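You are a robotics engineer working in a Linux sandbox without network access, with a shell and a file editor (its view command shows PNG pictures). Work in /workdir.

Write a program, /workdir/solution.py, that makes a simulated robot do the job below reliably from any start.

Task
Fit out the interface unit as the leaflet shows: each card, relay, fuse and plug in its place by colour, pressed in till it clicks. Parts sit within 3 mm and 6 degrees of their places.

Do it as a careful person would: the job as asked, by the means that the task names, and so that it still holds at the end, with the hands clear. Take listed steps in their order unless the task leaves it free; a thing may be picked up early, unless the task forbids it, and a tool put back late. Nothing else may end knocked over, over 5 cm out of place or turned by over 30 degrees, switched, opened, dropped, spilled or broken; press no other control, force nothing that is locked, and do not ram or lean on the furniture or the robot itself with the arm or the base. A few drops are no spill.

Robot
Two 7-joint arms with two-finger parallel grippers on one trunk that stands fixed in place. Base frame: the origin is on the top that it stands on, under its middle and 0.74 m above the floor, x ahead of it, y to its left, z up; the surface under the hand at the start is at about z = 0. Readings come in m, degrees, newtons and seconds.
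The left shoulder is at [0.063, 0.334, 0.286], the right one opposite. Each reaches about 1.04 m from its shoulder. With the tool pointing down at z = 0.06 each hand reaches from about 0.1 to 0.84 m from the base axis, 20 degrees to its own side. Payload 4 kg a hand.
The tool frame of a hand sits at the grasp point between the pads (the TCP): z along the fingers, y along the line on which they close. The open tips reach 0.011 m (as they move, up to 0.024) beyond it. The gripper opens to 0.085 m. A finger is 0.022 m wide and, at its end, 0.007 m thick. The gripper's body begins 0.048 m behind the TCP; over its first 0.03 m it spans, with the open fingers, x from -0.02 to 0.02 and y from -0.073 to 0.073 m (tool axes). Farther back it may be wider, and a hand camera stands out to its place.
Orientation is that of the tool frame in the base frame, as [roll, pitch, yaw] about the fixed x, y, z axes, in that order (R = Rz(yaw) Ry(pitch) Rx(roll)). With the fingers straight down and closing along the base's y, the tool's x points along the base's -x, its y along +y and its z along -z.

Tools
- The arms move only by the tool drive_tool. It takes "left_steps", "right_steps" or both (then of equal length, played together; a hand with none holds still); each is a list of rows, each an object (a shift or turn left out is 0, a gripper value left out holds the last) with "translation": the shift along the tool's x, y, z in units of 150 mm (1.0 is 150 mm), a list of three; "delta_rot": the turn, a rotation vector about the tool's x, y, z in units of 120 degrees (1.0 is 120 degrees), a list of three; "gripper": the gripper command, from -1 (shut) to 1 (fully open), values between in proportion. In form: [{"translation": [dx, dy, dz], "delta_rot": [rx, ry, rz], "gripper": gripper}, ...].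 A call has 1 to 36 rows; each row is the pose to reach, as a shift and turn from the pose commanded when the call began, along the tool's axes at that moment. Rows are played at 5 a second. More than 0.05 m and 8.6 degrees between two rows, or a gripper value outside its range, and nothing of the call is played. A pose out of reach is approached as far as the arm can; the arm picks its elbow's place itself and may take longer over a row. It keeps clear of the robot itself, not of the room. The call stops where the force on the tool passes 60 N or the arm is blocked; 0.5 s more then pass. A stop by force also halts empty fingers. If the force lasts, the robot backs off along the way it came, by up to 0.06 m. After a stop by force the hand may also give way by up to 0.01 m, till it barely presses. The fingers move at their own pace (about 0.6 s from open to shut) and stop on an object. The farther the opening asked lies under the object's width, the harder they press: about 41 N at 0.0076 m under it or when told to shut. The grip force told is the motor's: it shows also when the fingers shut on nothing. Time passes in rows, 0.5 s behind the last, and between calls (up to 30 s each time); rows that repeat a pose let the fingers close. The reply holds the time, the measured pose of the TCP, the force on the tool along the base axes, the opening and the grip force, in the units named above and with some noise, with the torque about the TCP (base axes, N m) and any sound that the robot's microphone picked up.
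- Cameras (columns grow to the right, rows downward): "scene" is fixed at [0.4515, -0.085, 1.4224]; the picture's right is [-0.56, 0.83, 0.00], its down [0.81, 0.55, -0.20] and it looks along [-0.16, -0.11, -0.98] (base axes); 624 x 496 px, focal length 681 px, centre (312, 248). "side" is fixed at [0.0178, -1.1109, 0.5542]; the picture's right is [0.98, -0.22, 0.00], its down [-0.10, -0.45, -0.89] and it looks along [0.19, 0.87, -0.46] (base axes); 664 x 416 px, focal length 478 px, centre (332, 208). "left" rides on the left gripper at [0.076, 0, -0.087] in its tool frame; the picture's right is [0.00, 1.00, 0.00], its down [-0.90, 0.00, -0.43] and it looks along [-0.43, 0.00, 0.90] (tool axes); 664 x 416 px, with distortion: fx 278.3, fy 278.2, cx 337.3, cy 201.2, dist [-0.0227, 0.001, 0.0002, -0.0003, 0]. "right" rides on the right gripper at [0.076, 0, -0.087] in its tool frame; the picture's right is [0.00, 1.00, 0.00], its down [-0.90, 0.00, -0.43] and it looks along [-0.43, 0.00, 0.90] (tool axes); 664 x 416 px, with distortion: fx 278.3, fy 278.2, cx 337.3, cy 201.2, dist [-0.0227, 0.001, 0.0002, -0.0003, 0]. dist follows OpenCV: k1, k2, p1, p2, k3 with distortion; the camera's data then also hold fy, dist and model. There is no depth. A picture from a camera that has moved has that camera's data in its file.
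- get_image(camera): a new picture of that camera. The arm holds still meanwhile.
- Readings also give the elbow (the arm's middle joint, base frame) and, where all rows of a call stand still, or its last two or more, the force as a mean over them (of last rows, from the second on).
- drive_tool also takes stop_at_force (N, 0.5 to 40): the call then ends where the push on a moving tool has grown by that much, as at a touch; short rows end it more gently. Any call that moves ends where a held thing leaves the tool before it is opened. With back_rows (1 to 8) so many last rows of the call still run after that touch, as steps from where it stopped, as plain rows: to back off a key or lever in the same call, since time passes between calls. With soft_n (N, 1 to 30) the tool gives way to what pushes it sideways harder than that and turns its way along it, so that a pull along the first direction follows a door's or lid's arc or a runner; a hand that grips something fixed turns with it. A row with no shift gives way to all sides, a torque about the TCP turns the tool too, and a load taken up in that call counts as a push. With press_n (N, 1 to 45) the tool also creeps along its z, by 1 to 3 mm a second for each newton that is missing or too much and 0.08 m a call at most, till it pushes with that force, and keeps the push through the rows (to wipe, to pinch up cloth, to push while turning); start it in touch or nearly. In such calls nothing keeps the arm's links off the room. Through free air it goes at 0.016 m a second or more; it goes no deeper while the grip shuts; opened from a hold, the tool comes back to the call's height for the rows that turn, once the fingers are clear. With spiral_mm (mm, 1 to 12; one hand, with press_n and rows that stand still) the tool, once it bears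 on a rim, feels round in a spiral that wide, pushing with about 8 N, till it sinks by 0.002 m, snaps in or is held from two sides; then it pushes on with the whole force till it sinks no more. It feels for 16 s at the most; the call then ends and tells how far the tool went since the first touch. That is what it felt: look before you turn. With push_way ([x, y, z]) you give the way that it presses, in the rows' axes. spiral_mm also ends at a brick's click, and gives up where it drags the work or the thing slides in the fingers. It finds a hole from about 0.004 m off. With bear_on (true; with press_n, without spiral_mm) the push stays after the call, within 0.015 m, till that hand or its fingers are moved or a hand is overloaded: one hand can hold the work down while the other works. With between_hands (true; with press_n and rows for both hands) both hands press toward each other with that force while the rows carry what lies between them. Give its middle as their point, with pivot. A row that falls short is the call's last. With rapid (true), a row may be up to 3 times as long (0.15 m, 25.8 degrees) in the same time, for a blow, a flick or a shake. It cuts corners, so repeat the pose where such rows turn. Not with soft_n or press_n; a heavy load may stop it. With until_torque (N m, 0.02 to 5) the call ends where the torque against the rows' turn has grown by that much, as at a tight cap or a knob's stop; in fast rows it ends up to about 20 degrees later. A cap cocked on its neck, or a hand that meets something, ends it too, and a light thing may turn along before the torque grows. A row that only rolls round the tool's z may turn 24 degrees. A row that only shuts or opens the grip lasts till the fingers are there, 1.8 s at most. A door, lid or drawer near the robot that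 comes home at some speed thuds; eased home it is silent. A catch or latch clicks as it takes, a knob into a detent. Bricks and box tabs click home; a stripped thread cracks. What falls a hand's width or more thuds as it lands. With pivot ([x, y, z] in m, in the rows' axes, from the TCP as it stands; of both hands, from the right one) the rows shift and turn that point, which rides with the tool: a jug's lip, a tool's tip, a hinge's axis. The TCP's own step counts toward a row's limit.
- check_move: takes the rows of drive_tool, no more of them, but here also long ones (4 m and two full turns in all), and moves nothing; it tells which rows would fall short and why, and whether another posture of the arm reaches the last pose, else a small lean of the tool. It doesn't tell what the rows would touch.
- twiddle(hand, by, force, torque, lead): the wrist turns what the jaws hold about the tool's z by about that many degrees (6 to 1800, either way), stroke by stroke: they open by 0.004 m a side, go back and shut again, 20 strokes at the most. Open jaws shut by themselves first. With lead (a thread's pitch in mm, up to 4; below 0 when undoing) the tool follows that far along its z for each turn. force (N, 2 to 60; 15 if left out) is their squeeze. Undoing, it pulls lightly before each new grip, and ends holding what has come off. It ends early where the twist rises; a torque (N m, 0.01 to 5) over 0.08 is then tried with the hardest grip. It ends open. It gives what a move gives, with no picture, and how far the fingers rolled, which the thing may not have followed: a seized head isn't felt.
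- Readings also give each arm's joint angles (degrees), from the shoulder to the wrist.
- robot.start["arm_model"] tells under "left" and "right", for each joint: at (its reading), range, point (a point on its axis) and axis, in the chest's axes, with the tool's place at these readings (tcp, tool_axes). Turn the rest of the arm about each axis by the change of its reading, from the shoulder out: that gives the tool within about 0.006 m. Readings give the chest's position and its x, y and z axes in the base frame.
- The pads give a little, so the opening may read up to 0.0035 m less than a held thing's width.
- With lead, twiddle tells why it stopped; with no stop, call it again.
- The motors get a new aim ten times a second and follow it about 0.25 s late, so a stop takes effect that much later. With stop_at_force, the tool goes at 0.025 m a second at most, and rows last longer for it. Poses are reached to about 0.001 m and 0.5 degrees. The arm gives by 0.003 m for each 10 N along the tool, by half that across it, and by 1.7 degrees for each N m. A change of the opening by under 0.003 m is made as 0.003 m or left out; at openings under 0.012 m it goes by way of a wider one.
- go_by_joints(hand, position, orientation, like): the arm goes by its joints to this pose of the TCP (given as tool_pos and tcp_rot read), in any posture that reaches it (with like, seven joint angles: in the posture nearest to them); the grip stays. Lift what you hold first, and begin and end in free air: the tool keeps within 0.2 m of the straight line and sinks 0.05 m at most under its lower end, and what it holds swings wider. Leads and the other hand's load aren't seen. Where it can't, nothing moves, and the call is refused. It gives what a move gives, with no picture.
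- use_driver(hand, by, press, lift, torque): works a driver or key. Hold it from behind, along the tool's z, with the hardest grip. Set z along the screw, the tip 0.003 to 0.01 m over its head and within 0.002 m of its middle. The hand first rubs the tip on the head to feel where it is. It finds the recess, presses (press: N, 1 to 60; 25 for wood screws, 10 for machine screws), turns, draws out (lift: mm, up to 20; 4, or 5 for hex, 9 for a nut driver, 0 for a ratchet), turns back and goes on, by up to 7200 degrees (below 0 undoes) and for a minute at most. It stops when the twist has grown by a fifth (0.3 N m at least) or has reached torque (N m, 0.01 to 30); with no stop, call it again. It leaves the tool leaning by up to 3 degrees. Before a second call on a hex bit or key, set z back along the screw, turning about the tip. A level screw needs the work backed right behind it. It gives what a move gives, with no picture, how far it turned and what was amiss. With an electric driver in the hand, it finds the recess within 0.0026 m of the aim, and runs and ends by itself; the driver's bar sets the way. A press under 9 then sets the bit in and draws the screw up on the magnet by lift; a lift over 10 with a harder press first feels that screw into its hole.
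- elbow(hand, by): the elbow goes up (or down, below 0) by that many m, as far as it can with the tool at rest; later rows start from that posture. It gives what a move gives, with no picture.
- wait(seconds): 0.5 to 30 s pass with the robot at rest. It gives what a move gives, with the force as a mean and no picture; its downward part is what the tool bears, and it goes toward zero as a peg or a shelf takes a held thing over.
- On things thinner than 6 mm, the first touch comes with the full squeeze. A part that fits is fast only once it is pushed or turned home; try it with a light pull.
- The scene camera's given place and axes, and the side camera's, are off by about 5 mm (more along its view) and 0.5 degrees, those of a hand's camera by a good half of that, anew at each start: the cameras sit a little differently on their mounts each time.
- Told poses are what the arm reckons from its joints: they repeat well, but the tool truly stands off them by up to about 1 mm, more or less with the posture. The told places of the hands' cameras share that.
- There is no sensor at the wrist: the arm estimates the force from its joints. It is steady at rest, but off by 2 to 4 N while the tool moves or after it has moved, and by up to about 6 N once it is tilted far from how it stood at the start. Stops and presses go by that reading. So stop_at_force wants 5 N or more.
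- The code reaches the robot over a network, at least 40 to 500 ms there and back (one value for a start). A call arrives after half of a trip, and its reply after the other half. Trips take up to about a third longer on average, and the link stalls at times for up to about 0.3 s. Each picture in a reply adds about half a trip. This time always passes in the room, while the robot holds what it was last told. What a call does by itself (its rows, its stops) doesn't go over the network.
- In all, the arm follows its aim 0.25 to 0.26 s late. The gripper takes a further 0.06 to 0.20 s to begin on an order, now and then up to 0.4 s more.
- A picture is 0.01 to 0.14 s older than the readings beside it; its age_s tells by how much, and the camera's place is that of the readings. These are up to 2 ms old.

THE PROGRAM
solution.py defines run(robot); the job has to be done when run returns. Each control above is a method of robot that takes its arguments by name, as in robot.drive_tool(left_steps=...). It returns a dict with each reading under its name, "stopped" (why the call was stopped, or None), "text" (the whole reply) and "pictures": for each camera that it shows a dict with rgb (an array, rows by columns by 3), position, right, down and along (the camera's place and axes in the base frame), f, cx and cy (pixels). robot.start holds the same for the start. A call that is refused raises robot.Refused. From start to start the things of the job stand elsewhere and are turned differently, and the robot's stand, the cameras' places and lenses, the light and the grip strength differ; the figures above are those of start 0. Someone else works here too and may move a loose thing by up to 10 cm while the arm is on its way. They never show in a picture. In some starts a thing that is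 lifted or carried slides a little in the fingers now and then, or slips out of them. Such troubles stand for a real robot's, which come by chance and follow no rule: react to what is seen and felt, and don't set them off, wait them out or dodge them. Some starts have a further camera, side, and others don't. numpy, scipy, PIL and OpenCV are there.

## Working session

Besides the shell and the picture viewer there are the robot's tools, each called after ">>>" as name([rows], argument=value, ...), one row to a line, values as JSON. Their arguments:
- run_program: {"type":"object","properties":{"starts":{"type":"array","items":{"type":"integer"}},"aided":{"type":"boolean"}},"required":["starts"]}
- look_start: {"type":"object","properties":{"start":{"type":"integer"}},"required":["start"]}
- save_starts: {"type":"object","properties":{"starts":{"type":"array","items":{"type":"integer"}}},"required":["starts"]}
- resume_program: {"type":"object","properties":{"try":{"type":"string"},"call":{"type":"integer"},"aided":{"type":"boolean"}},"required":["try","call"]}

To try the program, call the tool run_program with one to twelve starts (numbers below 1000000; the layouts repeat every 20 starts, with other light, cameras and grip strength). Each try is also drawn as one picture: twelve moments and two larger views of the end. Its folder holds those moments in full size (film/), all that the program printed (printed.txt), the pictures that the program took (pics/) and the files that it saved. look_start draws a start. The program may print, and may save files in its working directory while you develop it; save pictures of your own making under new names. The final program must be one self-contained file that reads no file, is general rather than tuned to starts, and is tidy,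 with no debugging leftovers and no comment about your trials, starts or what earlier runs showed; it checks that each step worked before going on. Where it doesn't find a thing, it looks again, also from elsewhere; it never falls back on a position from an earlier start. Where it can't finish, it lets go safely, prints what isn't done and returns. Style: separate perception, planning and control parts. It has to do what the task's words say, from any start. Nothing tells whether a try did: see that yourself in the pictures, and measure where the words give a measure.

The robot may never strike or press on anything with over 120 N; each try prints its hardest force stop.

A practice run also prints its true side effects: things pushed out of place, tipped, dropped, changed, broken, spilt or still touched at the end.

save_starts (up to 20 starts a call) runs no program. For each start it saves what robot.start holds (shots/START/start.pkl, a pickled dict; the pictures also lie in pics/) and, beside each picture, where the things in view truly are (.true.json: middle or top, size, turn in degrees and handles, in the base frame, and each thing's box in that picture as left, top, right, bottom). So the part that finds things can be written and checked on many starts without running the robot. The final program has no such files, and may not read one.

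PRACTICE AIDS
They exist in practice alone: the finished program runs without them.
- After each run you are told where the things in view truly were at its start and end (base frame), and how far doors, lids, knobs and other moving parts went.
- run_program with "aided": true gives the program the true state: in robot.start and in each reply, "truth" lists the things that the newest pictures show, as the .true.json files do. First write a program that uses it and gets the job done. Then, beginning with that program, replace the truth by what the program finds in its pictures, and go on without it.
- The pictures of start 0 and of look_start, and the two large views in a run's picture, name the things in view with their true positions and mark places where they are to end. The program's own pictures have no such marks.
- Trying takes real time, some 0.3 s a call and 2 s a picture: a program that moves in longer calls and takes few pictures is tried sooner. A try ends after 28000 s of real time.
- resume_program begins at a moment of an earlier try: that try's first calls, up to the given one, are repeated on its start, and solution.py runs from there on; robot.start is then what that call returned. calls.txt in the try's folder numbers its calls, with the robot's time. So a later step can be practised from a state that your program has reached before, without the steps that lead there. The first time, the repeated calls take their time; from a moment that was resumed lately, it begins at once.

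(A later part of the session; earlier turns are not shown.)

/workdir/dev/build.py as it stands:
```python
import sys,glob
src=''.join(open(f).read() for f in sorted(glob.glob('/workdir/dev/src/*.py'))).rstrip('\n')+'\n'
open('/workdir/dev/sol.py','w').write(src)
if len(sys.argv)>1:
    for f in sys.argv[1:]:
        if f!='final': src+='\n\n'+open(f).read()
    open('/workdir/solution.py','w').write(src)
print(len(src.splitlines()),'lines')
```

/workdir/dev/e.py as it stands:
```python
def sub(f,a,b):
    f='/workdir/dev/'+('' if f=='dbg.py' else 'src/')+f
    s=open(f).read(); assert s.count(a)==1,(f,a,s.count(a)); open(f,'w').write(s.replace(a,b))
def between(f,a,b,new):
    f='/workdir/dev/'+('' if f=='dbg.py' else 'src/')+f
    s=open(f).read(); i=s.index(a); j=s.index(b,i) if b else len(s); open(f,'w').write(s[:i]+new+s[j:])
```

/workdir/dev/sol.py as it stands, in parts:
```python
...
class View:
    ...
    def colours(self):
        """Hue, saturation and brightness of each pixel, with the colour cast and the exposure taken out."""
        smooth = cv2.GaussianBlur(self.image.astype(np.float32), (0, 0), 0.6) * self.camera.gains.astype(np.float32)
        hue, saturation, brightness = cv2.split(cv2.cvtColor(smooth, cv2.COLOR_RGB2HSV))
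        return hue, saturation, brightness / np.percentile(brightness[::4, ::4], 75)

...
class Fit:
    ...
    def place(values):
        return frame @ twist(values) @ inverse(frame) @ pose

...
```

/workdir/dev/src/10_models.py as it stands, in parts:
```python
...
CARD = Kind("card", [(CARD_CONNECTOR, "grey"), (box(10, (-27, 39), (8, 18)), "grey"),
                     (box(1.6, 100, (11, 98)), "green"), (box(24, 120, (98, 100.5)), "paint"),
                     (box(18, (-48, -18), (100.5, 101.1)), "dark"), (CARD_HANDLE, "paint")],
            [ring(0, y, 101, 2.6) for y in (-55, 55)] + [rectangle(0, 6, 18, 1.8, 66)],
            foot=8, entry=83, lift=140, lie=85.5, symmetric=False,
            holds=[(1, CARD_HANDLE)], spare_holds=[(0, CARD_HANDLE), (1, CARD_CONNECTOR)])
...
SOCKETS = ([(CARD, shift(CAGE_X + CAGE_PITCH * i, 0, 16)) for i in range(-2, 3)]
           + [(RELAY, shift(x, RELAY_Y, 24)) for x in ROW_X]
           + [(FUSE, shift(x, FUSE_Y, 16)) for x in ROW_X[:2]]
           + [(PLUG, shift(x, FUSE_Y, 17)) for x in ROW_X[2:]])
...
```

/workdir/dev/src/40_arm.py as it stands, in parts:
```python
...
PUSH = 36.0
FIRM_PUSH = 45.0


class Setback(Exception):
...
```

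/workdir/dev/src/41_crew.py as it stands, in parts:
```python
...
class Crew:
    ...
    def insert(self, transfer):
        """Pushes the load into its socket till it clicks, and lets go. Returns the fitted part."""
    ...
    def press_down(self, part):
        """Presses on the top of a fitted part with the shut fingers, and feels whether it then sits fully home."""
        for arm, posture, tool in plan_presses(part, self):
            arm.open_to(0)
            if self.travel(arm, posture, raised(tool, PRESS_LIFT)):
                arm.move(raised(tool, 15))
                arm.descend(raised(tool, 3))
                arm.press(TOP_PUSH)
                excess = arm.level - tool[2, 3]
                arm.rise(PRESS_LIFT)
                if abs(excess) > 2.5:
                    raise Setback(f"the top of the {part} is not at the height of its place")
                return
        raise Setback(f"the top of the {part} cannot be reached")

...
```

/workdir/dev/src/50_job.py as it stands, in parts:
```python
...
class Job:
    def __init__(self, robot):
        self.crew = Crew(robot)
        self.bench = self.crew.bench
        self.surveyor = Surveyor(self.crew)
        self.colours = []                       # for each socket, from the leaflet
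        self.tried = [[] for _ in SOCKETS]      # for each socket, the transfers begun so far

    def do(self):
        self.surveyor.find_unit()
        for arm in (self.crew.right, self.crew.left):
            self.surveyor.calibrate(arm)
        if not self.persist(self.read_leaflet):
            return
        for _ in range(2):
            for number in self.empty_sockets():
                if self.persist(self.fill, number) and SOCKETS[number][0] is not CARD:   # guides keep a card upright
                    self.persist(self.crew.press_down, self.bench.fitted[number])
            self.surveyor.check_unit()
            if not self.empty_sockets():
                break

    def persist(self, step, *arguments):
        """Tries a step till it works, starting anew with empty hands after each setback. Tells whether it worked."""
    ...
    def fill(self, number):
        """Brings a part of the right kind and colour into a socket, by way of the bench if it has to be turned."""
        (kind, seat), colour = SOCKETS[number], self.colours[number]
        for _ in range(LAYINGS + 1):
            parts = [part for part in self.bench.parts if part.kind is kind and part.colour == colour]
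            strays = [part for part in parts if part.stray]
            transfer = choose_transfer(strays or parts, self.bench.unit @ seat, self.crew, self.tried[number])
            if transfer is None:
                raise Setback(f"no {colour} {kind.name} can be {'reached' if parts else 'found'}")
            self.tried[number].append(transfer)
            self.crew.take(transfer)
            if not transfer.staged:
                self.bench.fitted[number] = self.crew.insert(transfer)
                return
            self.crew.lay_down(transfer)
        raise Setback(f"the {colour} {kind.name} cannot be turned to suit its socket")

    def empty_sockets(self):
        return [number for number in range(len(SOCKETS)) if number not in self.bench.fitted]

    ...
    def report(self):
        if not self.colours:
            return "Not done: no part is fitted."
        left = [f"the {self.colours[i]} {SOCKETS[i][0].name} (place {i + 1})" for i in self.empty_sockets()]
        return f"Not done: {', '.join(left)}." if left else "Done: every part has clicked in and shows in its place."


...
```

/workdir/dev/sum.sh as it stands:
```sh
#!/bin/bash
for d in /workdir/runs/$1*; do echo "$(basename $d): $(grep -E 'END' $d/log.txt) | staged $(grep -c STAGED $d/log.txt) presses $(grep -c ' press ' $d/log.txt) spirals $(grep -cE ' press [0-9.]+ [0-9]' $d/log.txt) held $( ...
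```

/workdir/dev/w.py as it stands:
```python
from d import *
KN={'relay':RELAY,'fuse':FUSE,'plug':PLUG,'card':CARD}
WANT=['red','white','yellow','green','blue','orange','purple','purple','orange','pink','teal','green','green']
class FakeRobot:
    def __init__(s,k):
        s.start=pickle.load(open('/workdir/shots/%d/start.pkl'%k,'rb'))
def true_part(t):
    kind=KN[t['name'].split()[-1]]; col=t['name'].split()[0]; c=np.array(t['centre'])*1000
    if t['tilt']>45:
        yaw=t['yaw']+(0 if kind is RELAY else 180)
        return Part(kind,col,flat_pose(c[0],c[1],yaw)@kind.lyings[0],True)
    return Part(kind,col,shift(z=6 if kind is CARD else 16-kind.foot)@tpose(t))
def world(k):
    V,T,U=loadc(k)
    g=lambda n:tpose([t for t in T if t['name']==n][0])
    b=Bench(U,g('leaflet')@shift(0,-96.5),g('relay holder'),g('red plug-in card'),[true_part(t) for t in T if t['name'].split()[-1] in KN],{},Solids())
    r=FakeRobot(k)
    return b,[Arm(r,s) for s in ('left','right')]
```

```bash
cd /workdir && cat > /tmp/ed.py <<'EOF'
import sys; sys.path.insert(0,'/workdir/dev')
from e import *
sub('41_crew.py','if abs(excess) > 2.5:','if abs(excess) > SEAT_TOLERANCE:')
sub('40_arm.py','''FIRM_PUSH = 45.0
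''','''FIRM_PUSH = 45.0
SEAT_TOLERANCE = 3.0
''')
sub('50_job.py','''        self.tried = [[] for _ in SOCKETS]      # for each socket, the transfers begun so far
''','''        self.tried = [[] for _ in SOCKETS]      # for each socket, the transfers begun so far
        self.unsettled = set()                  # the sockets whose part has clicked in but may still sit aslant
''')
sub('50_job.py','''                if self.persist(self.fill, number) and SOCKETS[number][0] is not CARD:   # guides keep a card upright
                    self.persist(self.crew.press_down, self.bench.fitted[number])
''','''                if self.persist(self.fill, number) and number in self.unsettled:
                    self.persist(self.settle, number)
''')
sub('50_job.py','''                self.bench.fitted[number] = self.crew.insert(transfer)
                return
''','''                self.bench.fitted[number] = self.crew.insert(transfer)
                if kind is not CARD:   # guides keep a card upright
                    self.unsettled.add(number)
                return
''')
sub('50_job.py','''    def empty_sockets(self):
''','''    def settle(self, number):
        self.crew.press_down(self.bench.fitted[number])
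        self.unsettled.remove(number)

    def empty_sockets(self):
''')
sub('50_job.py','''        left = [f"the {self.colours[i]} {SOCKETS[i][0].name} (place {i + 1})" for i in self.empty_sockets()]
        return f"Not done: {', '.join(left)}." if left else "Done: every part has clicked in and shows in its place."
''','''        faults = dict.fromkeys(self.unsettled, "may not sit fully home")
        faults.update(dict.fromkeys(self.empty_sockets(), "is not fitted"))
        left = [f"the {self.colours[i]} {SOCKETS[i][0].name} for place {i + 1} {faults[i]}" for i in sorted(faults)]
        return f"Not done: {'; '.join(left)}." if left else "Done: every part has clicked in and shows in its place."
''')
EOF
python3 /tmp/ed.py && python3 dev/build.py dev/dbg.py && python3 -c "
import sys; sys.path.insert(0,'/workdir/dev'); import sol"
```

```text
2163 lines
```

>>> run_program(starts=[211,212,213,214,215,216,217,218,219,220,221])

```text
start 211: the program ran to its end; ended at 940 s after 407 calls; force stops 0; side effects: none; picture: runs/046_start211/film.png
truly, at the start (base frame, m): red plug-in card middle [0.291, 0.438, 0.067], turned -95.0 degrees; white plug-in card middle [0.283, 0.359, 0.067], turned -95.0 degrees; yellow plug-in card middle [0.298, 0.518, 0.067], turned -95.0 degrees; green plug-in card middle [0.287, 0.398, 0.067], turned -95.0 degrees; blue plug-in card middle [0.294, 0.478, 0.067], turned -95.0 degrees; orange relay middle [0.332, -0.213, 0.03], turned -90.0 degrees; purple relay middle [0.431, -0.127, 0.011], turned -98.0 degrees; purple relay middle [0.403, -0.189, 0.011], turned -155.0 degrees; orange relay middle [0.312, -0.348, 0.011], turned -3.0 degrees; pink fuse middle [0.096, -0.24, 0.005], turned -142.0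 degrees; teal fuse middle [0.193, -0.234, 0.005], turned -41.0 degrees; green terminal plug middle [0.084, -0.105, 0.008], turned -177.0 degrees; green terminal plug middle [0.268, -0.213, 0.022], turned -90.0 degrees; leaflet middle [0.606, -0.003, 0.133], turned -93.0 degrees; card holder middle [0.291, 0.44, 0.02], turned -95.0 degrees; relay holder middle [0.3, -0.19, 0.008], turned -90.0 degrees
truly, at the end (base frame, m): red plug-in card middle [0.32, 0.261, 0.077], turned -90.0 degrees; white plug-in card middle [0.32, 0.236, 0.077], turned -90.0 degrees; yellow plug-in card middle [0.32, 0.21, 0.077], turned -90.0 degrees; green plug-in card middle [0.32, 0.185, 0.077], turned -90.0 degrees; blue plug-in card middle [0.32, 0.159, 0.077], turned -90.0 degrees; orange relay middle [0.354, 0.098, 0.047], turned -90.0 degrees; purple relay middle [0.354, 0.018, 0.047], turned -91.0 degrees; purple relay middle [0.354, 0.058, 0.047], turned -90.0 degrees; orange relay middle [0.354, -0.022, 0.047], turned -90.0 degrees; pink fuse middle [0.28, 0.098, 0.033], turned -89.0 degrees; teal fuse middle [0.28, 0.058, 0.033], turned -90.0 degrees; green terminal plug middle [0.28, -0.022, 0.032], turned -90.0 degrees; green terminal plug middle [0.28, 0.018, 0.032], turned -90.0 degrees
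Setback: the purple relay is not where it was.
Done: every part has clicked in and shows in its place.

start 212: the program ran to its end; ended at 1185 s after 507 calls; force stops 0; side effects: none; picture: runs/046_start212/film.png
truly, at the start (base frame, m): red plug-in card middle [0.261, 0.371, 0.067], turned -96.0 degrees; white plug-in card middle [0.252, 0.291, 0.067], turned -96.0 degrees; yellow plug-in card middle [0.269, 0.45, 0.067], turned -96.0 degrees; green plug-in card middle [0.257, 0.331, 0.067], turned -96.0 degrees; blue plug-in card middle [0.265, 0.411, 0.067], turned -96.0 degrees; orange relay middle [0.334, -0.293, 0.011], turned 101.0 degrees; purple relay middle [0.368, -0.159, 0.011], turned 12.0 degrees; purple relay middle [0.264, -0.169, 0.03], turned -94.0 degrees; orange relay middle [0.393, -0.258, 0.011], turned -146.0 degrees; pink fuse middle [0.168, -0.377, 0.005], turned 134.0 degrees; teal fuse middle [0.2, -0.164, 0.022], turned -94.0 degrees; green terminal plug middle [0.204, -0.118, 0.022], turned -94.0 degrees; green terminal plug middle [0.197, -0.21, 0.022], turned -94.0 degrees; leaflet middle [0.582, -0.121, 0.133], turned -90.0 degrees; relay holder middle [0.23, -0.189, 0.008], turned -94.0 degrees; card holder middle [0.261, 0.373, 0.02], turned -96.0 degrees
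truly, at the end (base frame, m): red plug-in card middle [0.32, 0.211, 0.077], turned -90.0 degrees; white plug-in card middle [0.32, 0.185, 0.077], turned -90.0 degrees; yellow plug-in card middle [0.32, 0.16, 0.077], turned -90.0 degrees; green plug-in card middle [0.32, 0.135, 0.077], turned -90.0 degrees; blue plug-in card middle [0.32, 0.109, 0.077], turned -90.0 degrees; orange relay middle [0.354, 0.048, 0.047], turned -90.0 degrees; purple relay middle [0.354, -0.032, 0.047], turned -89.0 degrees; purple relay middle [0.354, 0.008, 0.047], turned -90.0 degrees; orange relay middle [0.354, -0.072, 0.047], turned -90.0 degrees; pink fuse middle [0.28, 0.048, 0.033], turned -90.0 degrees; teal fuse middle [0.28, 0.008, 0.033], turned -90.0 degrees; green terminal plug middle [0.28, -0.032, 0.032], turned -91.0 degrees; green terminal plug middle [0.28, -0.072, 0.032], turned -90.0 degrees
Setback: the green card has slipped out of the fingers.
Setback: the blue card has slipped out of the fingers.
Done: every part has clicked in and shows in its place.

start 213: the program ran to its end; ended at 916 s after 399 calls; force stops 0; side effects: none; picture: runs/046_start213/film.png
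truly, at the start (base frame, m): red plug-in card middle [0.234, 0.558, 0.067], turned -73.0 degrees; white plug-in card middle [0.257, 0.482, 0.067], turned -73.0 degrees; yellow plug-in card middle [0.211, 0.635, 0.067], turned -73.0 degrees; green plug-in card middle [0.245, 0.52, 0.067], turned -73.0 degrees; blue plug-in card middle [0.222, 0.597, 0.067], turned -73.0 degrees; orange relay middle [0.341, -0.126, 0.03], turned -97.0 degrees; purple relay middle [0.352, -0.035, 0.03], turned -97.0 degrees; purple relay middle [0.347, -0.081, 0.03], turned -97.0 degrees; orange relay middle [0.253, -0.275, 0.011], turned 91.0 degrees; pink fuse middle [0.074, -0.164, 0.005], turned -71.0 degrees; teal fuse middle [0.283, -0.073, 0.022], turned -97.0 degrees; green terminal plug middle [0.15, -0.081, 0.008], turned 31.0 degrees; green terminal plug middle [0.277, -0.119, 0.022], turned -97.0 degrees; leaflet middle [0.547, -0.041, 0.133], turned -102.0 degrees; relay holder middle [0.312, -0.1, 0.008], turned -97.0 degrees; card holder middle [0.233, 0.56, 0.02], turned -73.0 degrees
truly, at the end (base frame, m): red plug-in card middle [0.32, 0.361, 0.077], turned -90.0 degrees; white plug-in card middle [0.32, 0.335, 0.077], turned -90.0 degrees; yellow plug-in card middle [0.32, 0.31, 0.077], turned -90.0 degrees; green plug-in card middle [0.32, 0.284, 0.077], turned -90.0 degrees; blue plug-in card middle [0.32, 0.259, 0.077], turned -90.0 degrees; orange relay middle [0.354, 0.198, 0.047], turned -90.0 degrees; purple relay middle [0.354, 0.158, 0.047], turned -90.0 degrees; purple relay middle [0.354, 0.118, 0.047], turned -90.0 degrees; orange relay middle [0.354, 0.078, 0.047], turned -90.0 degrees; pink fuse middle [0.28, 0.198, 0.033], turned -90.0 degrees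; teal fuse middle [0.28, 0.158, 0.033], turned -90.0 degrees; green terminal plug middle [0.28, 0.078, 0.032], turned -90.0 degrees; green terminal plug middle [0.28, 0.118, 0.032], turned -90.0 degrees
Setback: the fingers did not close properly on the pink fuse.
Done: every part has clicked in and shows in its place.

start 214: the program ran to its end; ended at 983 s after 475 calls; force stops 0; side effects: none; picture: runs/046_start214/film.png
truly, at the start (base frame, m): red plug-in card middle [0.342, 0.464, 0.067], turned -107.0 degrees; white plug-in card middle [0.318, 0.387, 0.067], turned -107.0 degrees; yellow plug-in card middle [0.365, 0.54, 0.067], turned -107.0 degrees; green plug-in card middle [0.33, 0.425, 0.067], turned -107.0 degrees; blue plug-in card middle [0.353, 0.502, 0.067], turned -107.0 degrees; orange relay middle [0.455, -0.118, 0.011], turned 46.0 degrees; purple relay middle [0.332, -0.121, 0.03], turned -90.0 degrees; purple relay middle [0.388, -0.191, 0.011], turned -93.0 degrees; orange relay middle [0.332, -0.259, 0.03], turned -90.0 degrees; pink fuse middle [0.283, -0.368, 0.005], turned 108.0 degrees; teal fuse middle [0.268, -0.167, 0.022], turned -90.0 degrees; green terminal plug middle [0.108, 0.004, 0.008], turned 72.0 degrees; green terminal plug middle [0.198, -0.096, 0.008], turned -117.0 degrees; leaflet middle [0.608, 0.029, 0.133], turned -88.0 degrees; relay holder middle [0.3, -0.19, 0.008], turned -90.0 degrees; card holder middle [0.342, 0.465, 0.02], turned -107.0 degrees
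truly, at the end (base frame, m): red plug-in card middle [0.32, 0.261, 0.077], turned -90.0 degrees; white plug-in card middle [0.32, 0.235, 0.077], turned -90.0 degrees; yellow plug-in card middle [0.32, 0.21, 0.077], turned -90.0 degrees; green plug-in card middle [0.32, 0.184, 0.077], turned -90.0 degrees; blue plug-in card middle [0.32, 0.159, 0.077], turned -90.0 degrees; orange relay middle [0.354, -0.022, 0.047], turned -90.0 degrees; purple relay middle [0.354, 0.058, 0.047], turned -90.0 degrees; purple relay middle [0.354, 0.018, 0.047], turned -90.0 degrees; orange relay middle [0.354, 0.098, 0.047], turned -90.0 degrees; pink fuse middle [0.28, 0.098, 0.033], turned -90.0 degrees; teal fuse middle [0.28, 0.058, 0.033], turned -90.0 degrees; green terminal plug middle [0.28, -0.022, 0.032], turned -90.0 degrees; green terminal plug middle [0.28, 0.018, 0.032], turned -90.0 degrees
Setback: the purple relay has slipped out of the fingers.
Setback: the fingers did not close properly on the green plug.
Done: every part has clicked in and shows in its place.

start 215: the program ran to its end; ended at 987 s after 383 calls; force stops 0; side effects: none; picture: runs/046_start215/film.png
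truly, at the start (base frame, m): red plug-in card middle [0.31, 0.315, 0.067], turned -123.0 degrees; white plug-in card middle [0.266, 0.248, 0.067], turned -123.0 degrees; yellow plug-in card middle [0.354, 0.381, 0.067], turned -123.0 degrees; green plug-in card middle [0.288, 0.281, 0.067], turned -123.0 degrees; blue plug-in card middle [0.332, 0.348, 0.067], turned -123.0 degrees; orange relay middle [0.368, -0.294, 0.03], turned -97.0 degrees; purple relay middle [0.379, -0.203, 0.03], turned -97.0 degrees; purple relay middle [0.373, -0.249, 0.03], turned -97.0 degrees; orange relay middle [0.437, -0.424, 0.011], turned 120.0 degrees; pink fuse middle [0.226, -0.34, 0.005], turned 176.0 degrees; teal fuse middle [0.31, -0.241, 0.022], turned -97.0 degrees; green terminal plug middle [0.139, -0.123, 0.008], turned -86.0 degrees; green terminal plug middle [0.304, -0.286, 0.022], turned -97.0 degrees; leaflet middle [0.537, -0.134, 0.133], turned -94.0 degrees; card holder middle [0.311, 0.316, 0.02], turned -123.0 degrees; relay holder middle [0.339, -0.267, 0.008], turned -97.0 degrees
truly, at the end (base frame, m): red plug-in card middle [0.32, 0.161, 0.077], turned -90.0 degrees; white plug-in card middle [0.32, 0.136, 0.077], turned -90.0 degrees; yellow plug-in card middle [0.32, 0.11, 0.077], turned -90.0 degrees; green plug-in card middle [0.32, 0.085, 0.077], turned -90.0 degrees; blue plug-in card middle [0.32, 0.059, 0.077], turned -90.0 degrees; orange relay middle [0.354, -0.002, 0.047], turned -90.0 degrees; purple relay middle [0.354, -0.042, 0.047], turned -90.0 degrees; purple relay middle [0.354, -0.082, 0.047], turned -90.0 degrees; orange relay middle [0.354, -0.122, 0.047], turned -90.0 degrees; pink fuse middle [0.28, -0.002, 0.033],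 turned -90.0 degrees; teal fuse middle [0.28, -0.042, 0.033], turned -90.0 degrees; green terminal plug middle [0.28, -0.122, 0.032], turned -90.0 degrees; green terminal plug middle [0.28, -0.082, 0.032], turned -90.0 degrees
Done: every part has clicked in and shows in its place.

start 216: the program ran to its end; ended at 1427 s after 548 calls; force stops 0; side effects: none; picture: runs/046_start216/film.png
truly, at the start (base frame, m): red plug-in card middle [0.179, 0.103, 0.067], turned -72.0 degrees; white plug-in card middle [0.204, 0.026, 0.067], turned -72.0 degrees; yellow plug-in card middle [0.155, 0.179, 0.067], turned -72.0 degrees; green plug-in card middle [0.192, 0.065, 0.067], turned -72.0 degrees; blue plug-in card middle [0.167, 0.141, 0.067], turned -72.0 degrees; orange relay middle [0.41, -0.495, 0.011], turned 70.0 degrees; purple relay middle [0.41, -0.418, 0.011], turned -122.0 degrees; purple relay middle [0.332, -0.467, 0.03], turned -90.0 degrees; orange relay middle [0.493, -0.56, 0.011], turned -45.0 degrees; pink fuse middle [0.427, -0.599, 0.005], turned 15.0 degrees; teal fuse middle [0.089, -0.448, 0.005], turned 19.0 degrees; green terminal plug middle [0.268, -0.421, 0.022], turned -90.0 degrees; green terminal plug middle [0.268, -0.513, 0.022], turned -90.0 degrees; leaflet middle [0.587, -0.299, 0.133], turned -94.0 degrees; relay holder middle [0.3, -0.49, 0.008], turned -90.0 degrees
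truly, at the end (base frame, m): red plug-in card middle [0.32, -0.039, 0.077], turned -90.0 degrees; white plug-in card middle [0.32, -0.064, 0.077], turned -90.0 degrees; yellow plug-in card middle [0.32, -0.09, 0.077], turned -90.0 degrees; green plug-in card middle [0.32, -0.115, 0.077], turned -90.0 degrees; blue plug-in card middle [0.32, -0.141, 0.077], turned -90.0 degrees; orange relay middle [0.354, -0.202, 0.047], turned -90.0 degrees; purple relay middle [0.355, -0.283, 0.048], turned -89.0 degrees; purple relay middle [0.354, -0.242, 0.047], turned -90.0 degrees; orange relay middle [0.354, -0.322, 0.047], turned -90.0 degrees; pink fuse middle [0.28, -0.202, 0.033], turned -90.0 degrees; teal fuse middle [0.28, -0.242, 0.033], turned -90.0 degrees; green terminal plug middle [0.28, -0.322, 0.033], turned -90.0 degrees; green terminal plug middle [0.28, -0.282, 0.032], turned -90.0 degrees
Setback: the purple relay has slipped out of the fingers.
Setback: the pink fuse does not click into its socket.
Setback: no pink fuse can be reached.
Done: every part has clicked in and shows in its place.

start 217: the program ran to its end; ended at 1005 s after 437 calls; force stops 0; side effects: none; picture: runs/046_start217/film.png
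truly, at the start (base frame, m): red plug-in card middle [0.225, 0.327, 0.067], turned -114.0 degrees; white plug-in card middle [0.192, 0.254, 0.067], turned -114.0 degrees; yellow plug-in card middle [0.258, 0.4, 0.067], turned -114.0 degrees; green plug-in card middle [0.209, 0.291, 0.067], turned -114.0 degrees; blue plug-in card middle [0.241, 0.364, 0.067], turned -114.0 degrees; orange relay middle [0.329, -0.27, 0.03], turned -88.0 degrees; purple relay middle [0.326, -0.178, 0.03], turned -88.0 degrees; purple relay middle [0.327, -0.224, 0.03], turned -88.0 degrees; orange relay middle [0.404, -0.298, 0.011], turned -65.0 degrees; pink fuse middle [0.279, -0.378, 0.005], turned 10.0 degrees; teal fuse middle [0.145, -0.313, 0.005], turned 103.0 degrees; green terminal plug middle [0.132, -0.211, 0.008], turned 125.0 degrees; green terminal plug middle [0.265, -0.271, 0.022], turned -88.0 degrees; leaflet middle [0.571, -0.199, 0.133], turned -85.0 degrees; relay holder middle [0.296, -0.247, 0.008], turned -88.0 degrees
truly, at the end (base frame, m): red plug-in card middle [0.32, 0.161, 0.077], turned -90.0 degrees; white plug-in card middle [0.32, 0.136, 0.077], turned -90.0 degrees; yellow plug-in card middle [0.32, 0.11, 0.077], turned -90.0 degrees; green plug-in card middle [0.32, 0.085, 0.077], turned -90.0 degrees; blue plug-in card middle [0.32, 0.059, 0.077], turned -90.0 degrees; orange relay middle [0.354, -0.002, 0.047], turned -90.0 degrees; purple relay middle [0.354, -0.042, 0.047], turned -90.0 degrees; purple relay middle [0.354, -0.082, 0.047], turned -90.0 degrees; orange relay middle [0.354, -0.122, 0.047], turned -89.0 degrees; pink fuse middle [0.28, -0.002, 0.033], turned 90.0 degrees; teal fuse middle [0.28, -0.042, 0.033], turned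 -89.0 degrees; green terminal plug middle [0.28, -0.122, 0.032], turned -89.0 degrees; green terminal plug middle [0.28, -0.082, 0.032], turned -90.0 degrees
Setback: the pink fuse has slipped out of the fingers.
Done: every part has clicked in and shows in its place.

start 218: the program ran to its end; ended at 797 s after 386 calls; force stops 0; side effects: none; picture: runs/046_start218/film.png
truly, at the start (base frame, m): red plug-in card middle [0.212, 0.429, 0.067], turned -93.0 degrees; white plug-in card middle [0.208, 0.349, 0.067], turned -93.0 degrees; yellow plug-in card middle [0.217, 0.509, 0.067], turned -93.0 degrees; green plug-in card middle [0.21, 0.389, 0.067], turned -93.0 degrees; blue plug-in card middle [0.215, 0.469, 0.067], turned -93.0 degrees; orange relay middle [0.391, -0.216, 0.011], turned -87.0 degrees; purple relay middle [0.422, -0.132, 0.011], turned 49.0 degrees; purple relay middle [0.332, -0.167, 0.03], turned -90.0 degrees; orange relay middle [0.357, -0.316, 0.011], turned 161.0 degrees; pink fuse middle [0.091, -0.228, 0.005], turned -175.0 degrees; teal fuse middle [0.268, -0.167, 0.022], turned -90.0 degrees; green terminal plug middle [0.21, -0.077, 0.008], turned 11.0 degrees; green terminal plug middle [0.268, -0.213, 0.022], turned -90.0 degrees; leaflet middle [0.567, -0.131, 0.133], turned -89.0 degrees; relay holder middle [0.3, -0.19, 0.008], turned -90.0 degrees; card holder middle [0.212, 0.431, 0.02], turned -93.0 degrees
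truly, at the end (base frame, m): red plug-in card middle [0.32, 0.261, 0.077], turned -90.0 degrees; white plug-in card middle [0.32, 0.235, 0.077], turned -90.0 degrees; yellow plug-in card middle [0.32, 0.21, 0.077], turned -90.0 degrees; green plug-in card middle [0.32, 0.185, 0.077], turned -90.0 degrees; blue plug-in card middle [0.32, 0.159, 0.077], turned -90.0 degrees; orange relay middle [0.354, 0.098, 0.047], turned -89.0 degrees; purple relay middle [0.354, 0.018, 0.047], turned -90.0 degrees; purple relay middle [0.354, 0.058, 0.047], turned -89.0 degrees; orange relay middle [0.354, -0.022, 0.047], turned -90.0 degrees; pink fuse middle [0.28, 0.098, 0.033], turned -90.0 degrees; teal fuse middle [0.28, 0.058, 0.033], turned -90.0 degrees; green terminal plug middle [0.28, -0.022, 0.032], turned -90.0 degrees; green terminal plug middle [0.28, 0.018, 0.032], turned -90.0 degrees
Done: every part has clicked in and shows in its place.

start 219: the program ran to its end; ended at 918 s after 434 calls; force stops 0; side effects: none; picture: runs/046_start219/film.png
truly, at the start (base frame, m): red plug-in card middle [0.206, 0.551, 0.067], turned -58.0 degrees; white plug-in card middle [0.249, 0.484, 0.067], turned -58.0 degrees; yellow plug-in card middle [0.163, 0.619, 0.067], turned -58.0 degrees; green plug-in card middle [0.228, 0.518, 0.067], turned -58.0 degrees; blue plug-in card middle [0.185, 0.585, 0.067], turned -58.0 degrees; orange relay middle [0.385, -0.11, 0.011], turned -75.0 degrees; purple relay middle [0.332, -0.021, 0.03], turned -90.0 degrees; purple relay middle [0.376, -0.047, 0.011], turned 85.0 degrees; orange relay middle [0.398, -0.182, 0.011], turned 132.0 degrees; pink fuse middle [0.151, -0.137, 0.005], turned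 94.0 degrees; teal fuse middle [0.193, 0.019, 0.005], turned -113.0 degrees; green terminal plug middle [0.105, 0.012, 0.008], turned -110.0 degrees; green terminal plug middle [0.142, -0.046, 0.008], turned 29.0 degrees; leaflet middle [0.571, 0.007, 0.133], turned -81.0 degrees; card holder middle [0.205, 0.553, 0.02], turned -58.0 degrees; relay holder middle [0.3, -0.09, 0.008], turned -90.0 degrees
truly, at the end (base frame, m): red plug-in card middle [0.32, 0.361, 0.077], turned -90.0 degrees; white plug-in card middle [0.32, 0.335, 0.077], turned -90.0 degrees; yellow plug-in card middle [0.32, 0.31, 0.077], turned -90.0 degrees; green plug-in card middle [0.32, 0.284, 0.077], turned -90.0 degrees; blue plug-in card middle [0.32, 0.259, 0.077], turned -90.0 degrees; orange relay middle [0.354, 0.078, 0.047], turned -89.0 degrees; purple relay middle [0.354, 0.158, 0.047], turned -90.0 degrees; purple relay middle [0.354, 0.118, 0.047], turned -90.0 degrees; orange relay middle [0.354, 0.198, 0.047], turned -90.0 degrees; pink fuse middle [0.28, 0.198, 0.033], turned -90.0 degrees; teal fuse middle [0.28, 0.158, 0.033], turned -90.0 degrees; green terminal plug middle [0.28, 0.118, 0.032], turned -90.0 degrees; green terminal plug middle [0.28, 0.078, 0.032], turned -89.0 degrees
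Done: every part has clicked in and shows in its place.

start 220: the program ran to its end; ended at 841 s after 403 calls; force stops 0; side effects: none; picture: runs/046_start220/film.png
truly, at the start (base frame, m): red plug-in card middle [0.176, -0.005, 0.067], turned -100.0 degrees; white plug-in card middle [0.163, -0.084, 0.067], turned -100.0 degrees; yellow plug-in card middle [0.19, 0.074, 0.067], turned -100.0 degrees; green plug-in card middle [0.169, -0.044, 0.067], turned -100.0 degrees; blue plug-in card middle [0.183, 0.034, 0.067], turned -100.0 degrees; orange relay middle [0.363, -0.489, 0.03], turned -86.0 degrees; purple relay middle [0.357, -0.397, 0.03], turned -86.0 degrees; purple relay middle [0.36, -0.443, 0.03], turned -86.0 degrees; orange relay middle [0.391, -0.653, 0.011], turned 77.0 degrees; pink fuse middle [0.146, -0.535, 0.005], turned 64.0 degrees; teal fuse middle [0.296, -0.448, 0.022], turned -86.0 degrees; green terminal plug middle [0.203, -0.379, 0.008], turned 142.0 degrees; green terminal plug middle [0.202, -0.488, 0.008], turned 117.0 degrees; relay holder middle [0.33, -0.468, 0.008], turned -86.0 degrees; leaflet middle [0.595, -0.299, 0.133], turned -87.0 degrees
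truly, at the end (base frame, m): red plug-in card middle [0.32, -0.039, 0.077], turned -90.0 degrees; white plug-in card middle [0.32, -0.064, 0.077], turned -90.0 degrees; yellow plug-in card middle [0.32, -0.09, 0.077], turned -90.0 degrees; green plug-in card middle [0.32, -0.115, 0.077], turned -90.0 degrees; blue plug-in card middle [0.32, -0.141, 0.077], turned -90.0 degrees; orange relay middle [0.354, -0.202, 0.047], turned -90.0 degrees; purple relay middle [0.354, -0.282, 0.047], turned -90.0 degrees; purple relay middle [0.354, -0.242, 0.047], turned -90.0 degrees; orange relay middle [0.354, -0.322, 0.047], turned -90.0 degrees; pink fuse middle [0.28, -0.202, 0.033], turned -90.0 degrees; teal fuse middle [0.28, -0.242, 0.033], turned -90.0 degrees; green terminal plug middle [0.28, -0.322, 0.032], turned -90.0 degrees; green terminal plug middle [0.28, -0.282, 0.032], turned -90.0 degrees
Setback: the red card has slipped out of the fingers.
Done: every part has clicked in and shows in its place.

start 221: the program ran to its end; ended at 845 s after 409 calls; force stops 0; side effects: none; picture: runs/046_start221/film.png
truly, at the start (base frame, m): red plug-in card middle [0.227, 0.312, 0.067], turned -115.0 degrees; white plug-in card middle [0.193, 0.24, 0.067], turned -115.0 degrees; yellow plug-in card middle [0.261, 0.385, 0.067], turned -115.0 degrees; green plug-in card middle [0.21, 0.276, 0.067], turned -115.0 degrees; blue plug-in card middle [0.244, 0.349, 0.067], turned -115.0 degrees; orange relay middle [0.423, -0.345, 0.011], turned -78.0 degrees; purple relay middle [0.332, -0.221, 0.03], turned -90.0 degrees; purple relay middle [0.332, -0.267, 0.03], turned -90.0 degrees; orange relay middle [0.461, -0.444, 0.011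], turned -103.0 degrees; pink fuse middle [0.189, -0.397, 0.005], turned 5.0 degrees; teal fuse middle [0.268, -0.267, 0.022], turned -90.0 degrees; green terminal plug middle [0.268, -0.221, 0.022], turned -90.0 degrees; green terminal plug middle [0.184, -0.266, 0.008], turned -141.0 degrees; leaflet middle [0.554, -0.055, 0.133], turned -106.0 degrees; relay holder middle [0.3, -0.29, 0.008], turned -90.0 degrees; card holder middle [0.228, 0.314, 0.02], turned -115.0 degrees
truly, at the end (base frame, m): red plug-in card middle [0.32, 0.161, 0.077], turned -90.0 degrees; white plug-in card middle [0.32, 0.136, 0.077], turned -90.0 degrees; yellow plug-in card middle [0.32, 0.11, 0.077], turned -90.0 degrees; green plug-in card middle [0.32, 0.085, 0.077], turned -90.0 degrees; blue plug-in card middle [0.32, 0.059, 0.077], turned -90.0 degrees; orange relay middle [0.354, -0.002, 0.047], turned -89.0 degrees; purple relay middle [0.354, -0.042, 0.047], turned -89.0 degrees; purple relay middle [0.354, -0.082, 0.047], turned -89.0 degrees; orange relay middle [0.354, -0.122, 0.047], turned -89.0 degrees; pink fuse middle [0.28, -0.002, 0.033], turned -89.0 degrees; teal fuse middle [0.28, -0.042, 0.033], turned -90.0 degrees; green terminal plug middle [0.28, -0.082, 0.032], turned -89.0 degrees; green terminal plug middle [0.28, -0.122, 0.032], turned 90.0 degrees
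Setback: the green plug does not show in the fingers as it should.
Done: every part has clicked in and shows in its place.
```

```bash
cd /workdir && bash dev/sum.sh 046; grep -vE "sight|locate|spots" runs/046_start216/log.txt | sed -n '/socket 6/,/socket 10/p' | cut -c1-190
```

```text
046_start211:  939.7 #407 END cpu 112 rss 245 | staged 0 presses 25 spirals 1 held 14
 510.4 #211 >>> Setback: the purple relay is not where it was.
046_start212: 1184.5 #507 END cpu 205 rss 296 | staged 1 presses 28 spirals 2 held 17
 294.3 #117 >>> Setback: the green card has slipped out of the fingers.
 561.1 #210 >>> Setback: the blue card has slipped out of the fingers.
 631.0 #234   NO ROUTE left [  -6.8   45.9    0.6   92.4   20.4   91.1 -115.6] [-118.7    9.9    0.1  126.8  -20.4   66.1  -75.9]
046_start213:  915.9 #399 END cpu 105 rss 231 | staged 2 presses 25 spirals 2 held 15
 578.8 #249 >>> Setback: the fingers did not close properly on the pink fuse.
046_start214:  982.8 #474 END cpu 131 rss 244 | staged 2 presses 26 spirals 1 held 15
 385.7 #181 >>> Setback: the purple relay has slipped out of the fingers.
 762.5 #374 >>> Setback: the fingers did not close properly on the green plug.
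046_start215:  986.4 #382 END cpu 86 rss 220 | staged 2 presses 27 spirals 4 held 17
046_start216: 1426.4 #546 END cpu 161 rss 263 | staged 0 presses 52 spirals 14 held 26
 525.0 #217 >>> Setback: the purple relay has slipped out of the fingers.
 980.2 #361 >>> Setback: the pink fuse does not click into its socket.
1076.7 #396 >>> Setback: no pink fuse can be reached.
046_start217: 1004.5 #437 END cpu 122 rss 241 | staged 4 presses 28 spirals 5 held 19
 575.3 #247 >>> Setback: the pink fuse has slipped out of the fingers.
046_start218:  797.5 #386 END cpu 81 rss 229 | staged 1 presses 31 spirals 5 held 18
046_start219:  917.9 #434 END cpu 88 rss 239 | staged 4 presses 27 spirals 0 held 13
046_start220:  840.9 #402 END cpu 96 rss 233 | staged 0 presses 25 spirals 1 held 15
 197.2 #73 >>> Setback: the red card has slipped out of the fingers.
046_start221:  845.4 #408 END cpu 105 rss 232 | staged 1 presses 26 spirals 2 held 16
 698.6 #343 >>> Setback: the green plug does not show in the fingers as it should.
 434.1 #179 == socket 6 purple relay  right  cost 0.6 grip 0.1 w 28 tilt 0/0 cam+0.0 [ 353.8 -242.9] cpu 56
 444.7 #182 refit purple relay sup 0.63 agr 0.70 seen 1.00 moved [-0.1 -0.4 -0.  -0.   0.   0.1] truth None
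 454.9 #188 held purple relay sup 0.53 agr 0.87 seen 0.76 moved [-0.4  0.2  4.3 -0.  -0.3  0. ] truth None
 462.0 #192   press 18.0  [-0.2  0.4 -3.7] z 84.1 F [-0.7, 1.8, 17.2] w 28.1 None 
 467.5 #193   press 36.0 3 [-0.5  0.8 -8. ] z 76.1 F [0.5, 1.9, 2.1] w 28.1 snap : it sank and bears again, or is held from two sides; the commanded pose is now 
 470.6 #195   top purple relay 24 ('right', array([ 353.8, -242.9,   91.7]), -90)
 478.4 #200   press 26.0  [ 1.   0.3 -2.4] z 92.5 F [-3.6, 0.6, 26.5] w 0.0 None 
 479.9 #201   move short [1.3 0.4 9.9] ang 0.2
 480.9 #202 == socket 7 purple relay loose right  cost 3.0 grip 1.7 w 28 tilt 35/55 cam-0.8 [ 353.9 -282.9] cpu 58
 495.3 #206 refit purple relay sup 0.75 agr 0.99 seen 1.00 moved [ 0.  -0.3 -0.   0.2  0.   0. ] truth None
 502.6 #211   REFUSED right it found no way there; nothing moved
 520.4 #214 held purple relay sup 0.73 agr 0.99 seen 0.74 moved [ 0.8  0.4  0.6 -0.  -0.   0. ] truth None
 523.1 #216    drive_tool heard None stopped in row 1 (right hand): the held thing left the tool; the commanded pose is now the measured one
 525.0 #217 >>> Setback: the purple relay has slipped out of the fingers.
 574.1 #232 holder -90 ['green plug', 'green plug']
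 584.8 #237 identify orange relay 2 [ 502.3 -567.7] ['0.68/0.97'] None
 592.7 #240 identify pink fuse 2 [ 421.4 -597.8] ['0.16/0.56'] None
 602.1 #243 identify pink fuse 3 [ 421.4 -597.8] ['0.59/0.65'] None
 620.0 #248 identify teal fuse 2 [  88.2 -454.4] ['0.58/0.91'] None
 634.9 #254 identify purple relay 2 [ 357.9 -279.9] [] []
 640.6 #256 identify purple relay 3 [ 357.9 -279.9] [] []
 640.6 #256 stray purple relay 3 [ 357.9 -279.9   44.8] ['0.57/0.96', '0.32/0.94', '0.26/0.95'] (None, 35)
 640.6 #256 SURVEYED missing []
 640.6 #256 == socket 7 purple relay STRAY right  cost 1.2 grip 0.3 w 28 tilt 24/10 cam-0.2 [ 353.9 -282.9] cpu 98
 660.2 #261 refit purple relay sup 0.65 agr 0.89 seen 0.90 moved [ 0.1 -0.2  0.  -0.3 -0.  -0.4] truth None
 672.1 #268 held purple relay sup 0.41 agr 0.87 seen 0.70 moved [-0.4  0.4 -0.4  0.   0.1 -0. ] truth None
 679.3 #272   press 18.0  [ 0.7 -1.1 -7.7] z 65.2 F [1.7, 0.9, 10.5] w 28.1 None 
 682.0 #273   press 36.0  [ 0.2  0.1 -1.5] z 63.7 F [-3.3, 1.1, 36.5] w 28.1 snap 
 686.0 #275   move short [ 0.7 -0.6 12.7] ang 0.4
 687.1 #276   top purple relay 24 ('right', array([ 353.9, -282.9,   91.7]), -60)
 695.5 #281   press 26.0  [ 0.8  1.3 -1.7] z 92.5 F [-1.8, 2.8, 26.1] w 0.0 None 
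 697.2 #282   move short [1.  0.7 9.4] ang 0.2
 698.2 #283 == socket 8 orange relay loose right  cost 3.8 grip 1.7 w 28 tilt 35/55 cam+0.8 [ 353.9 -322.9] cpu 100
 708.9 #289 refit orange relay sup 0.59 agr 0.86 seen 1.00 moved [ 0.2 -0.3 -0.8 -0.1  0.   0. ] truth None
 725.5 #296 held orange relay sup 0.46 agr 0.72 seen 0.87 moved [ 0.1 -0.   0.  -0.  -0.   0. ] truth None
 732.8 #300   press 18.0  [ 0.4 -0.1 -7.8] z 63.1 F [2.7, 1.5, 18.5] w 28.1 snap 
 736.5 #302   move short [ 0.5 -0.2  5.4] ang 1.2
 737.5 #303   top orange relay 12 ('right', array([ 353.9, -322.9,   91.7]), -180)
 747.0 #308   press 26.0  [ 0.2  0.9 -1.8] z 92.7 F [-1.6, 1.8, 25.5] w 0.0 None 
 748.6 #309   move short [-0.2  0.9  9.1] ang 0.1
 749.5 #310 == socket 9 pink fuse loose right  cost 7.2 grip 4.6 w 30 tilt 37/50 cam+0.8 [ 279.7 -203. ] cpu 101
 763.1 #314 refit pink fuse sup 0.58 agr 0.84 seen 1.00 moved [ 0.1 -0.2 -0.4  0.1  0.  -0. ] truth None
 775.2 #320   REFUSED right it found no way there; nothing moved
 788.6 #322 held pink fuse sup 0.26 agr 0.60 seen 0.83 moved [ 1.8 -0.   2.4  0.  -0.  -0. ] truth None
 795.9 #326   press 18.0  [ 0.8 -0.1 -0.9] z 64.1 F [4.7, -0.1, 16.4] w 29.9 None 
 812.8 #327   press 36.0 3 [ 2.1 -0.2 -0.9] z 63.2 F [-0.4, 5.0, 7.0] w 29.9 None 
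 829.5 #328   press 36.0 3 [ -0.8  -6.2 -15. ] z 48.2 F [1.4, -1.3, 2.6] w 29.9 None : it sank and bears again, or is held from two sides; the commanded pose is now 
 832.3 #329   press 36.0  [-0.3 -0.7 -1.5] z 46.7 F [3.8, -4.6, 38.3] w 29.6 None 
 849.3 #330   press 36.0 5 [-7.4 -2.6 -3.3] z 43.4 F [0.1, 1.8, 5.8] w 29.6 None 
 852.0 #331   press 45.0  [-0.3 -0.2 -0.8] z 42.6 F [5.4, -0.7, 43.3] w 29.6 None 
 854.1 #332   move short [-3.2  0.2 14.1] ang 1.8
 855.3 #334 held pink fuse sup 0.25 agr 0.55 seen 0.84 moved [ 1.1 -0.1  1.3 -0.   0.1  0. ] truth None
 862.5 #338   press 18.0  [-0.9 -0.1 -5.6] z 58.4 F [1.3, -3.4, 17.9] w 29.6 None 
 865.3 #339   press 36.0  [-0.1  0.1 -0.6] z 57.8 F [3.7, -3.3, 34.0] w 29.6 None 
 870.6 #340   press 36.0 3 [ 1.6 -3.3 -7.7] z 50.1 F [0.7, 0.6, 0.7] w 29.6 None : it sank and bears again, or is held from two sides; the commanded pose is now 
 873.4 #341   press 36.0  [ 0.1 -0.9 -1.1] z 49.0 F [2.4, -3.6, 35.4] w 29.6 None 
 882.3 #342   press 36.0 3 [ 1.1 -0.3 -4.2] z 44.8 F [0.0, 0.1, 1.6] w 29.6 None : it sank and bears again, or is held from two sides; the commanded pose is now 
 885.0 #343   press 36.0  [-0.1 -0.1 -0.2] z 44.6 F [3.3, 0.4, 35.8] w 29.6 None 
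 901.9 #344   press 36.0 5 [5.9 0.2 0.3] z 44.9 F [9.1, 5.8, 9.1] w 29.6 None 
 904.7 #345   press 45.0  [-0.1 -0.1 -0.3] z 44.6 F [11.9, 6.0, 47.5] w 29.6 None 
 906.8 #346   move short [ 3.5 -0.2 12.8] ang 0.6
 907.9 #348 held pink fuse sup 0.20 agr 0.50 seen 0.87 moved [ 0.9  0.1  1.2 -0.   0.   0. ] truth None
 915.0 #352   press 18.0  [ -0.3  -0.8 -13.8] z 50.6 F [1.5, -1.6, 18.0] w 29.9 None 
 917.8 #353   press 36.0  [-0.1 -1.  -6.2] z 44.4 F [2.7, -6.6, 31.7] w 28.9 None 
 934.7 #354   press 36.0 3 [-3.6  0.5  1.7] z 46.1 F [-0.6, -1.2, 12.3] w 28.9 None 
 937.5 #355   press 36.0  [-0.1 -0.3 -1.8] z 44.3 F [1.6, -5.5, 38.5] w 28.9 None 
 954.4 #356   press 36.0 3 [ 9.4 -1.4  3.3] z 47.6 F [1.4, 4.4, 0.9] w 28.9 None 
 957.1 #357   press 36.0  [-0.5  1.6 -2. ] z 45.6 F [5.4, 8.1, 35.1] w 28.9 None 
 974.1 #358   press 36.0 5 [ 2.5 -0.9  1.4] z 47.0 F [-0.4, 8.2, 13.0] w 28.9 None 
 976.8 #359   press 45.0  [ 0.1  0.9 -1.7] z 45.3 F [-1.5, 3.4, 43.0] w 28.9 None 
 979.0 #360   move short [-1.8  4.2 12.8] ang 1.2
 980.2 #361 >>> Setback: the pink fuse does not click into its socket.
1042.5 #383 holder -90 ['green plug', 'green plug']
1053.7 #387 identify teal fuse 2 [  88.2 -454.4] ['0.63/0.90'] None
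1071.0 #394 identify pink fuse 2 [231.4  19.9] [] []
1076.7 #396 identify pink fuse 3 [231.4  19.9] [] []
1076.7 #396 stray pink fuse 3 [231.4  19.9  51.8] ['0.71/0.96', '0.23/0.82', '0.25/0.71'] (None, 10)
1076.7 #396 SURVEYED missing []
1076.7 #396 >>> Setback: no pink fuse can be reached.
1135.0 #413 holder -90 ['green plug', 'green plug']
1154.0 #421 identify pink fuse 2 [ 406.4 -603.8] ['0.62/0.86'] None
1167.7 #426 identify teal fuse 2 [  88.2 -451.4] ['0.62/0.90'] None
1167.7 #426 SURVEYED missing []
1167.7 #426 == socket 9 pink fuse loose right  cost 7.4 grip 4.6 w 30 tilt 37/50 cam-0.8 [ 279.7 -203. ] cpu 150
1179.7 #431 refit pink fuse sup 0.69 agr 0.94 seen 1.00 moved [-0.  -0.3 -0.2 -0.3  0.   0. ] truth None
1201.2 #441 held pink fuse sup 0.50 agr 0.63 seen 0.77 moved [ 0.3  0.1  0.3  0.   0.1 -0. ] truth None
1208.2 #445   press 18.0  [ 0.  -0.3 -9.7] z 55.8 F [1.2, -6.4, 18.0] w 29.9 snap 
1211.7 #447   move short [ 0.6 -1.7  5.7] ang 0.5
1212.6 #448   top pink fuse 12 ('right', array([ 279.7, -203. ,   71.7]), 90)
1224.4 #454   press 26.0  [ 0.6  1.3 -2.2] z 72.1 F [-2.8, 2.1, 25.9] w 0.0 None 
1225.9 #455   move short [-0.3  1.   9.2] ang 0.2
1226.9 #456 == socket 10 teal fuse loose right  cost 6.9 grip 4.3 w 30 tilt 47/40 cam+0.6 [ 279.8 -243. ] cpu 151
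```

```bash
cd /workdir && sed -n '/980.2/,/1167.7/p' runs/046_start216/log.txt | cut -c1-190; cat dev/k.py; sed -n '360,430p' runs/046_start216/calls.txt | cut -c1-160 | grep -n -i image; ls runs/046_start216/pics | wc -l
```

```text
 980.2 #361 >>> Setback: the pink fuse does not click into its socket.
1028.6 #380 locate (array([ 490.4, -292.7]), np.float64(-94.5))
1028.6 #380 locate (array([178.7, 102.6]), np.float64(-72.2))
1028.6 #380 locate (array([ 299.1, -491.2]), np.float64(-90.0))
1042.5 #383 holder -90 ['green plug', 'green plug']
1042.5 #383 spots ('pink',) 5
1042.5 #383 spots ('teal',) 5 [  88 -454   12]
1053.7 #387 identify teal fuse 2 [  88.2 -454.4] ['0.63/0.90'] None
1053.7 #387 spots ('pink',) 7 [231  19  51] [192   7  51] [135 166  51] [183 181  51]
1071.0 #394 identify pink fuse 2 [231.4  19.9] [] []
1076.7 #396 identify pink fuse 3 [231.4  19.9] [] []
1076.7 #396 stray pink fuse 3 [231.4  19.9  51.8] ['0.71/0.96', '0.23/0.82', '0.25/0.71'] (None, 10)
1076.7 #396 SURVEYED missing []
1076.7 #396 >>> Setback: no pink fuse can be reached.
1119.9 #410 locate (array([ 492.4, -292.9]), np.float64(-93.9))
1119.9 #410 locate (array([178.3, 102.8]), np.float64(-71.9))
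1119.9 #410 locate (array([ 299.8, -491. ]), np.float64(-90.0))
1135.0 #413 holder -90 ['green plug', 'green plug']
1135.0 #413 spots ('pink',) 5 [ 406 -603   12]
1154.0 #421 identify pink fuse 2 [ 406.4 -603.8] ['0.62/0.86'] None
1154.0 #421 spots ('teal',) 7 [  88 -451   12]
1167.7 #426 identify teal fuse 2 [  88.2 -451.4] ['0.62/0.90'] None
from w import *
def keep(run):
    K=pickle.load(open(glob.glob('/workdir/runs/%s*'%run)[0]+'/keep.pkl','rb'))
    for k in K:
        k['V']=[View(Camera(**v['cam']),v['image'].astype(np.float32),v['told'],v['tool'],v['opening']) for v in k['views']]
        if 'kind' in k: k['K']=KN[k['kind']]
    return K
if __name__=='__main__':
    K=keep(sys.argv[1]); ims=[]
    for k in K:
        if k['n'] in list(map(int,sys.argv[2:])) and k.get('pose') is not None:
            v=k['V'][-1]; sc=2 if k['K'] is CARD else 5 if k['tag']!='held' else 3
            it=[(k['K'],k['pose'])]
            if k['tag']=='held': it.append((k['K'],v.tool@inverse(k['grip']),(0,0,255)))
            a=draw(v,it,sc,400); 
            uv=(v.pixels(apply(k['pose'],k['K'].middle))+.5)*sc
            raw=draw(v,[],sc); x0=int(np.clip(uv[0]-200,0,raw.shape[1]-400)); y0=int(np.clip(uv[1]-200,0,raw.shape[0]-400))
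            ims+=[label(raw[y0:y0+400,x0:x0+400].copy(),'%s %d'%(k['tag'],k['n'])),a]
    save('/workdir/view/k.png',ims,4)
15:374 1011.0 s get_image
17:376 1016.6 s get_image
19:378 1025.3 s get_image
21:380 1028.9 s get_image
24:383 1042.7 s get_image
26:385 1046.9 s get_image
28:387 1053.9 s get_image
33:392 1066.8 s get_image
35:394 1071.3 s get_image
37:396 1076.9 s get_image
42:401 1100.4 s get_image
44:403 1104.3 s get_image
49:408 1115.1 s get_image
51:410 1120.1 s get_image
54:413 1135.3 s get_image
59:418 1148.9 s get_image
62:421 1154.2 s get_image
65:424 1160.8 s get_image
67:426 1167.9 s get_image
188
```

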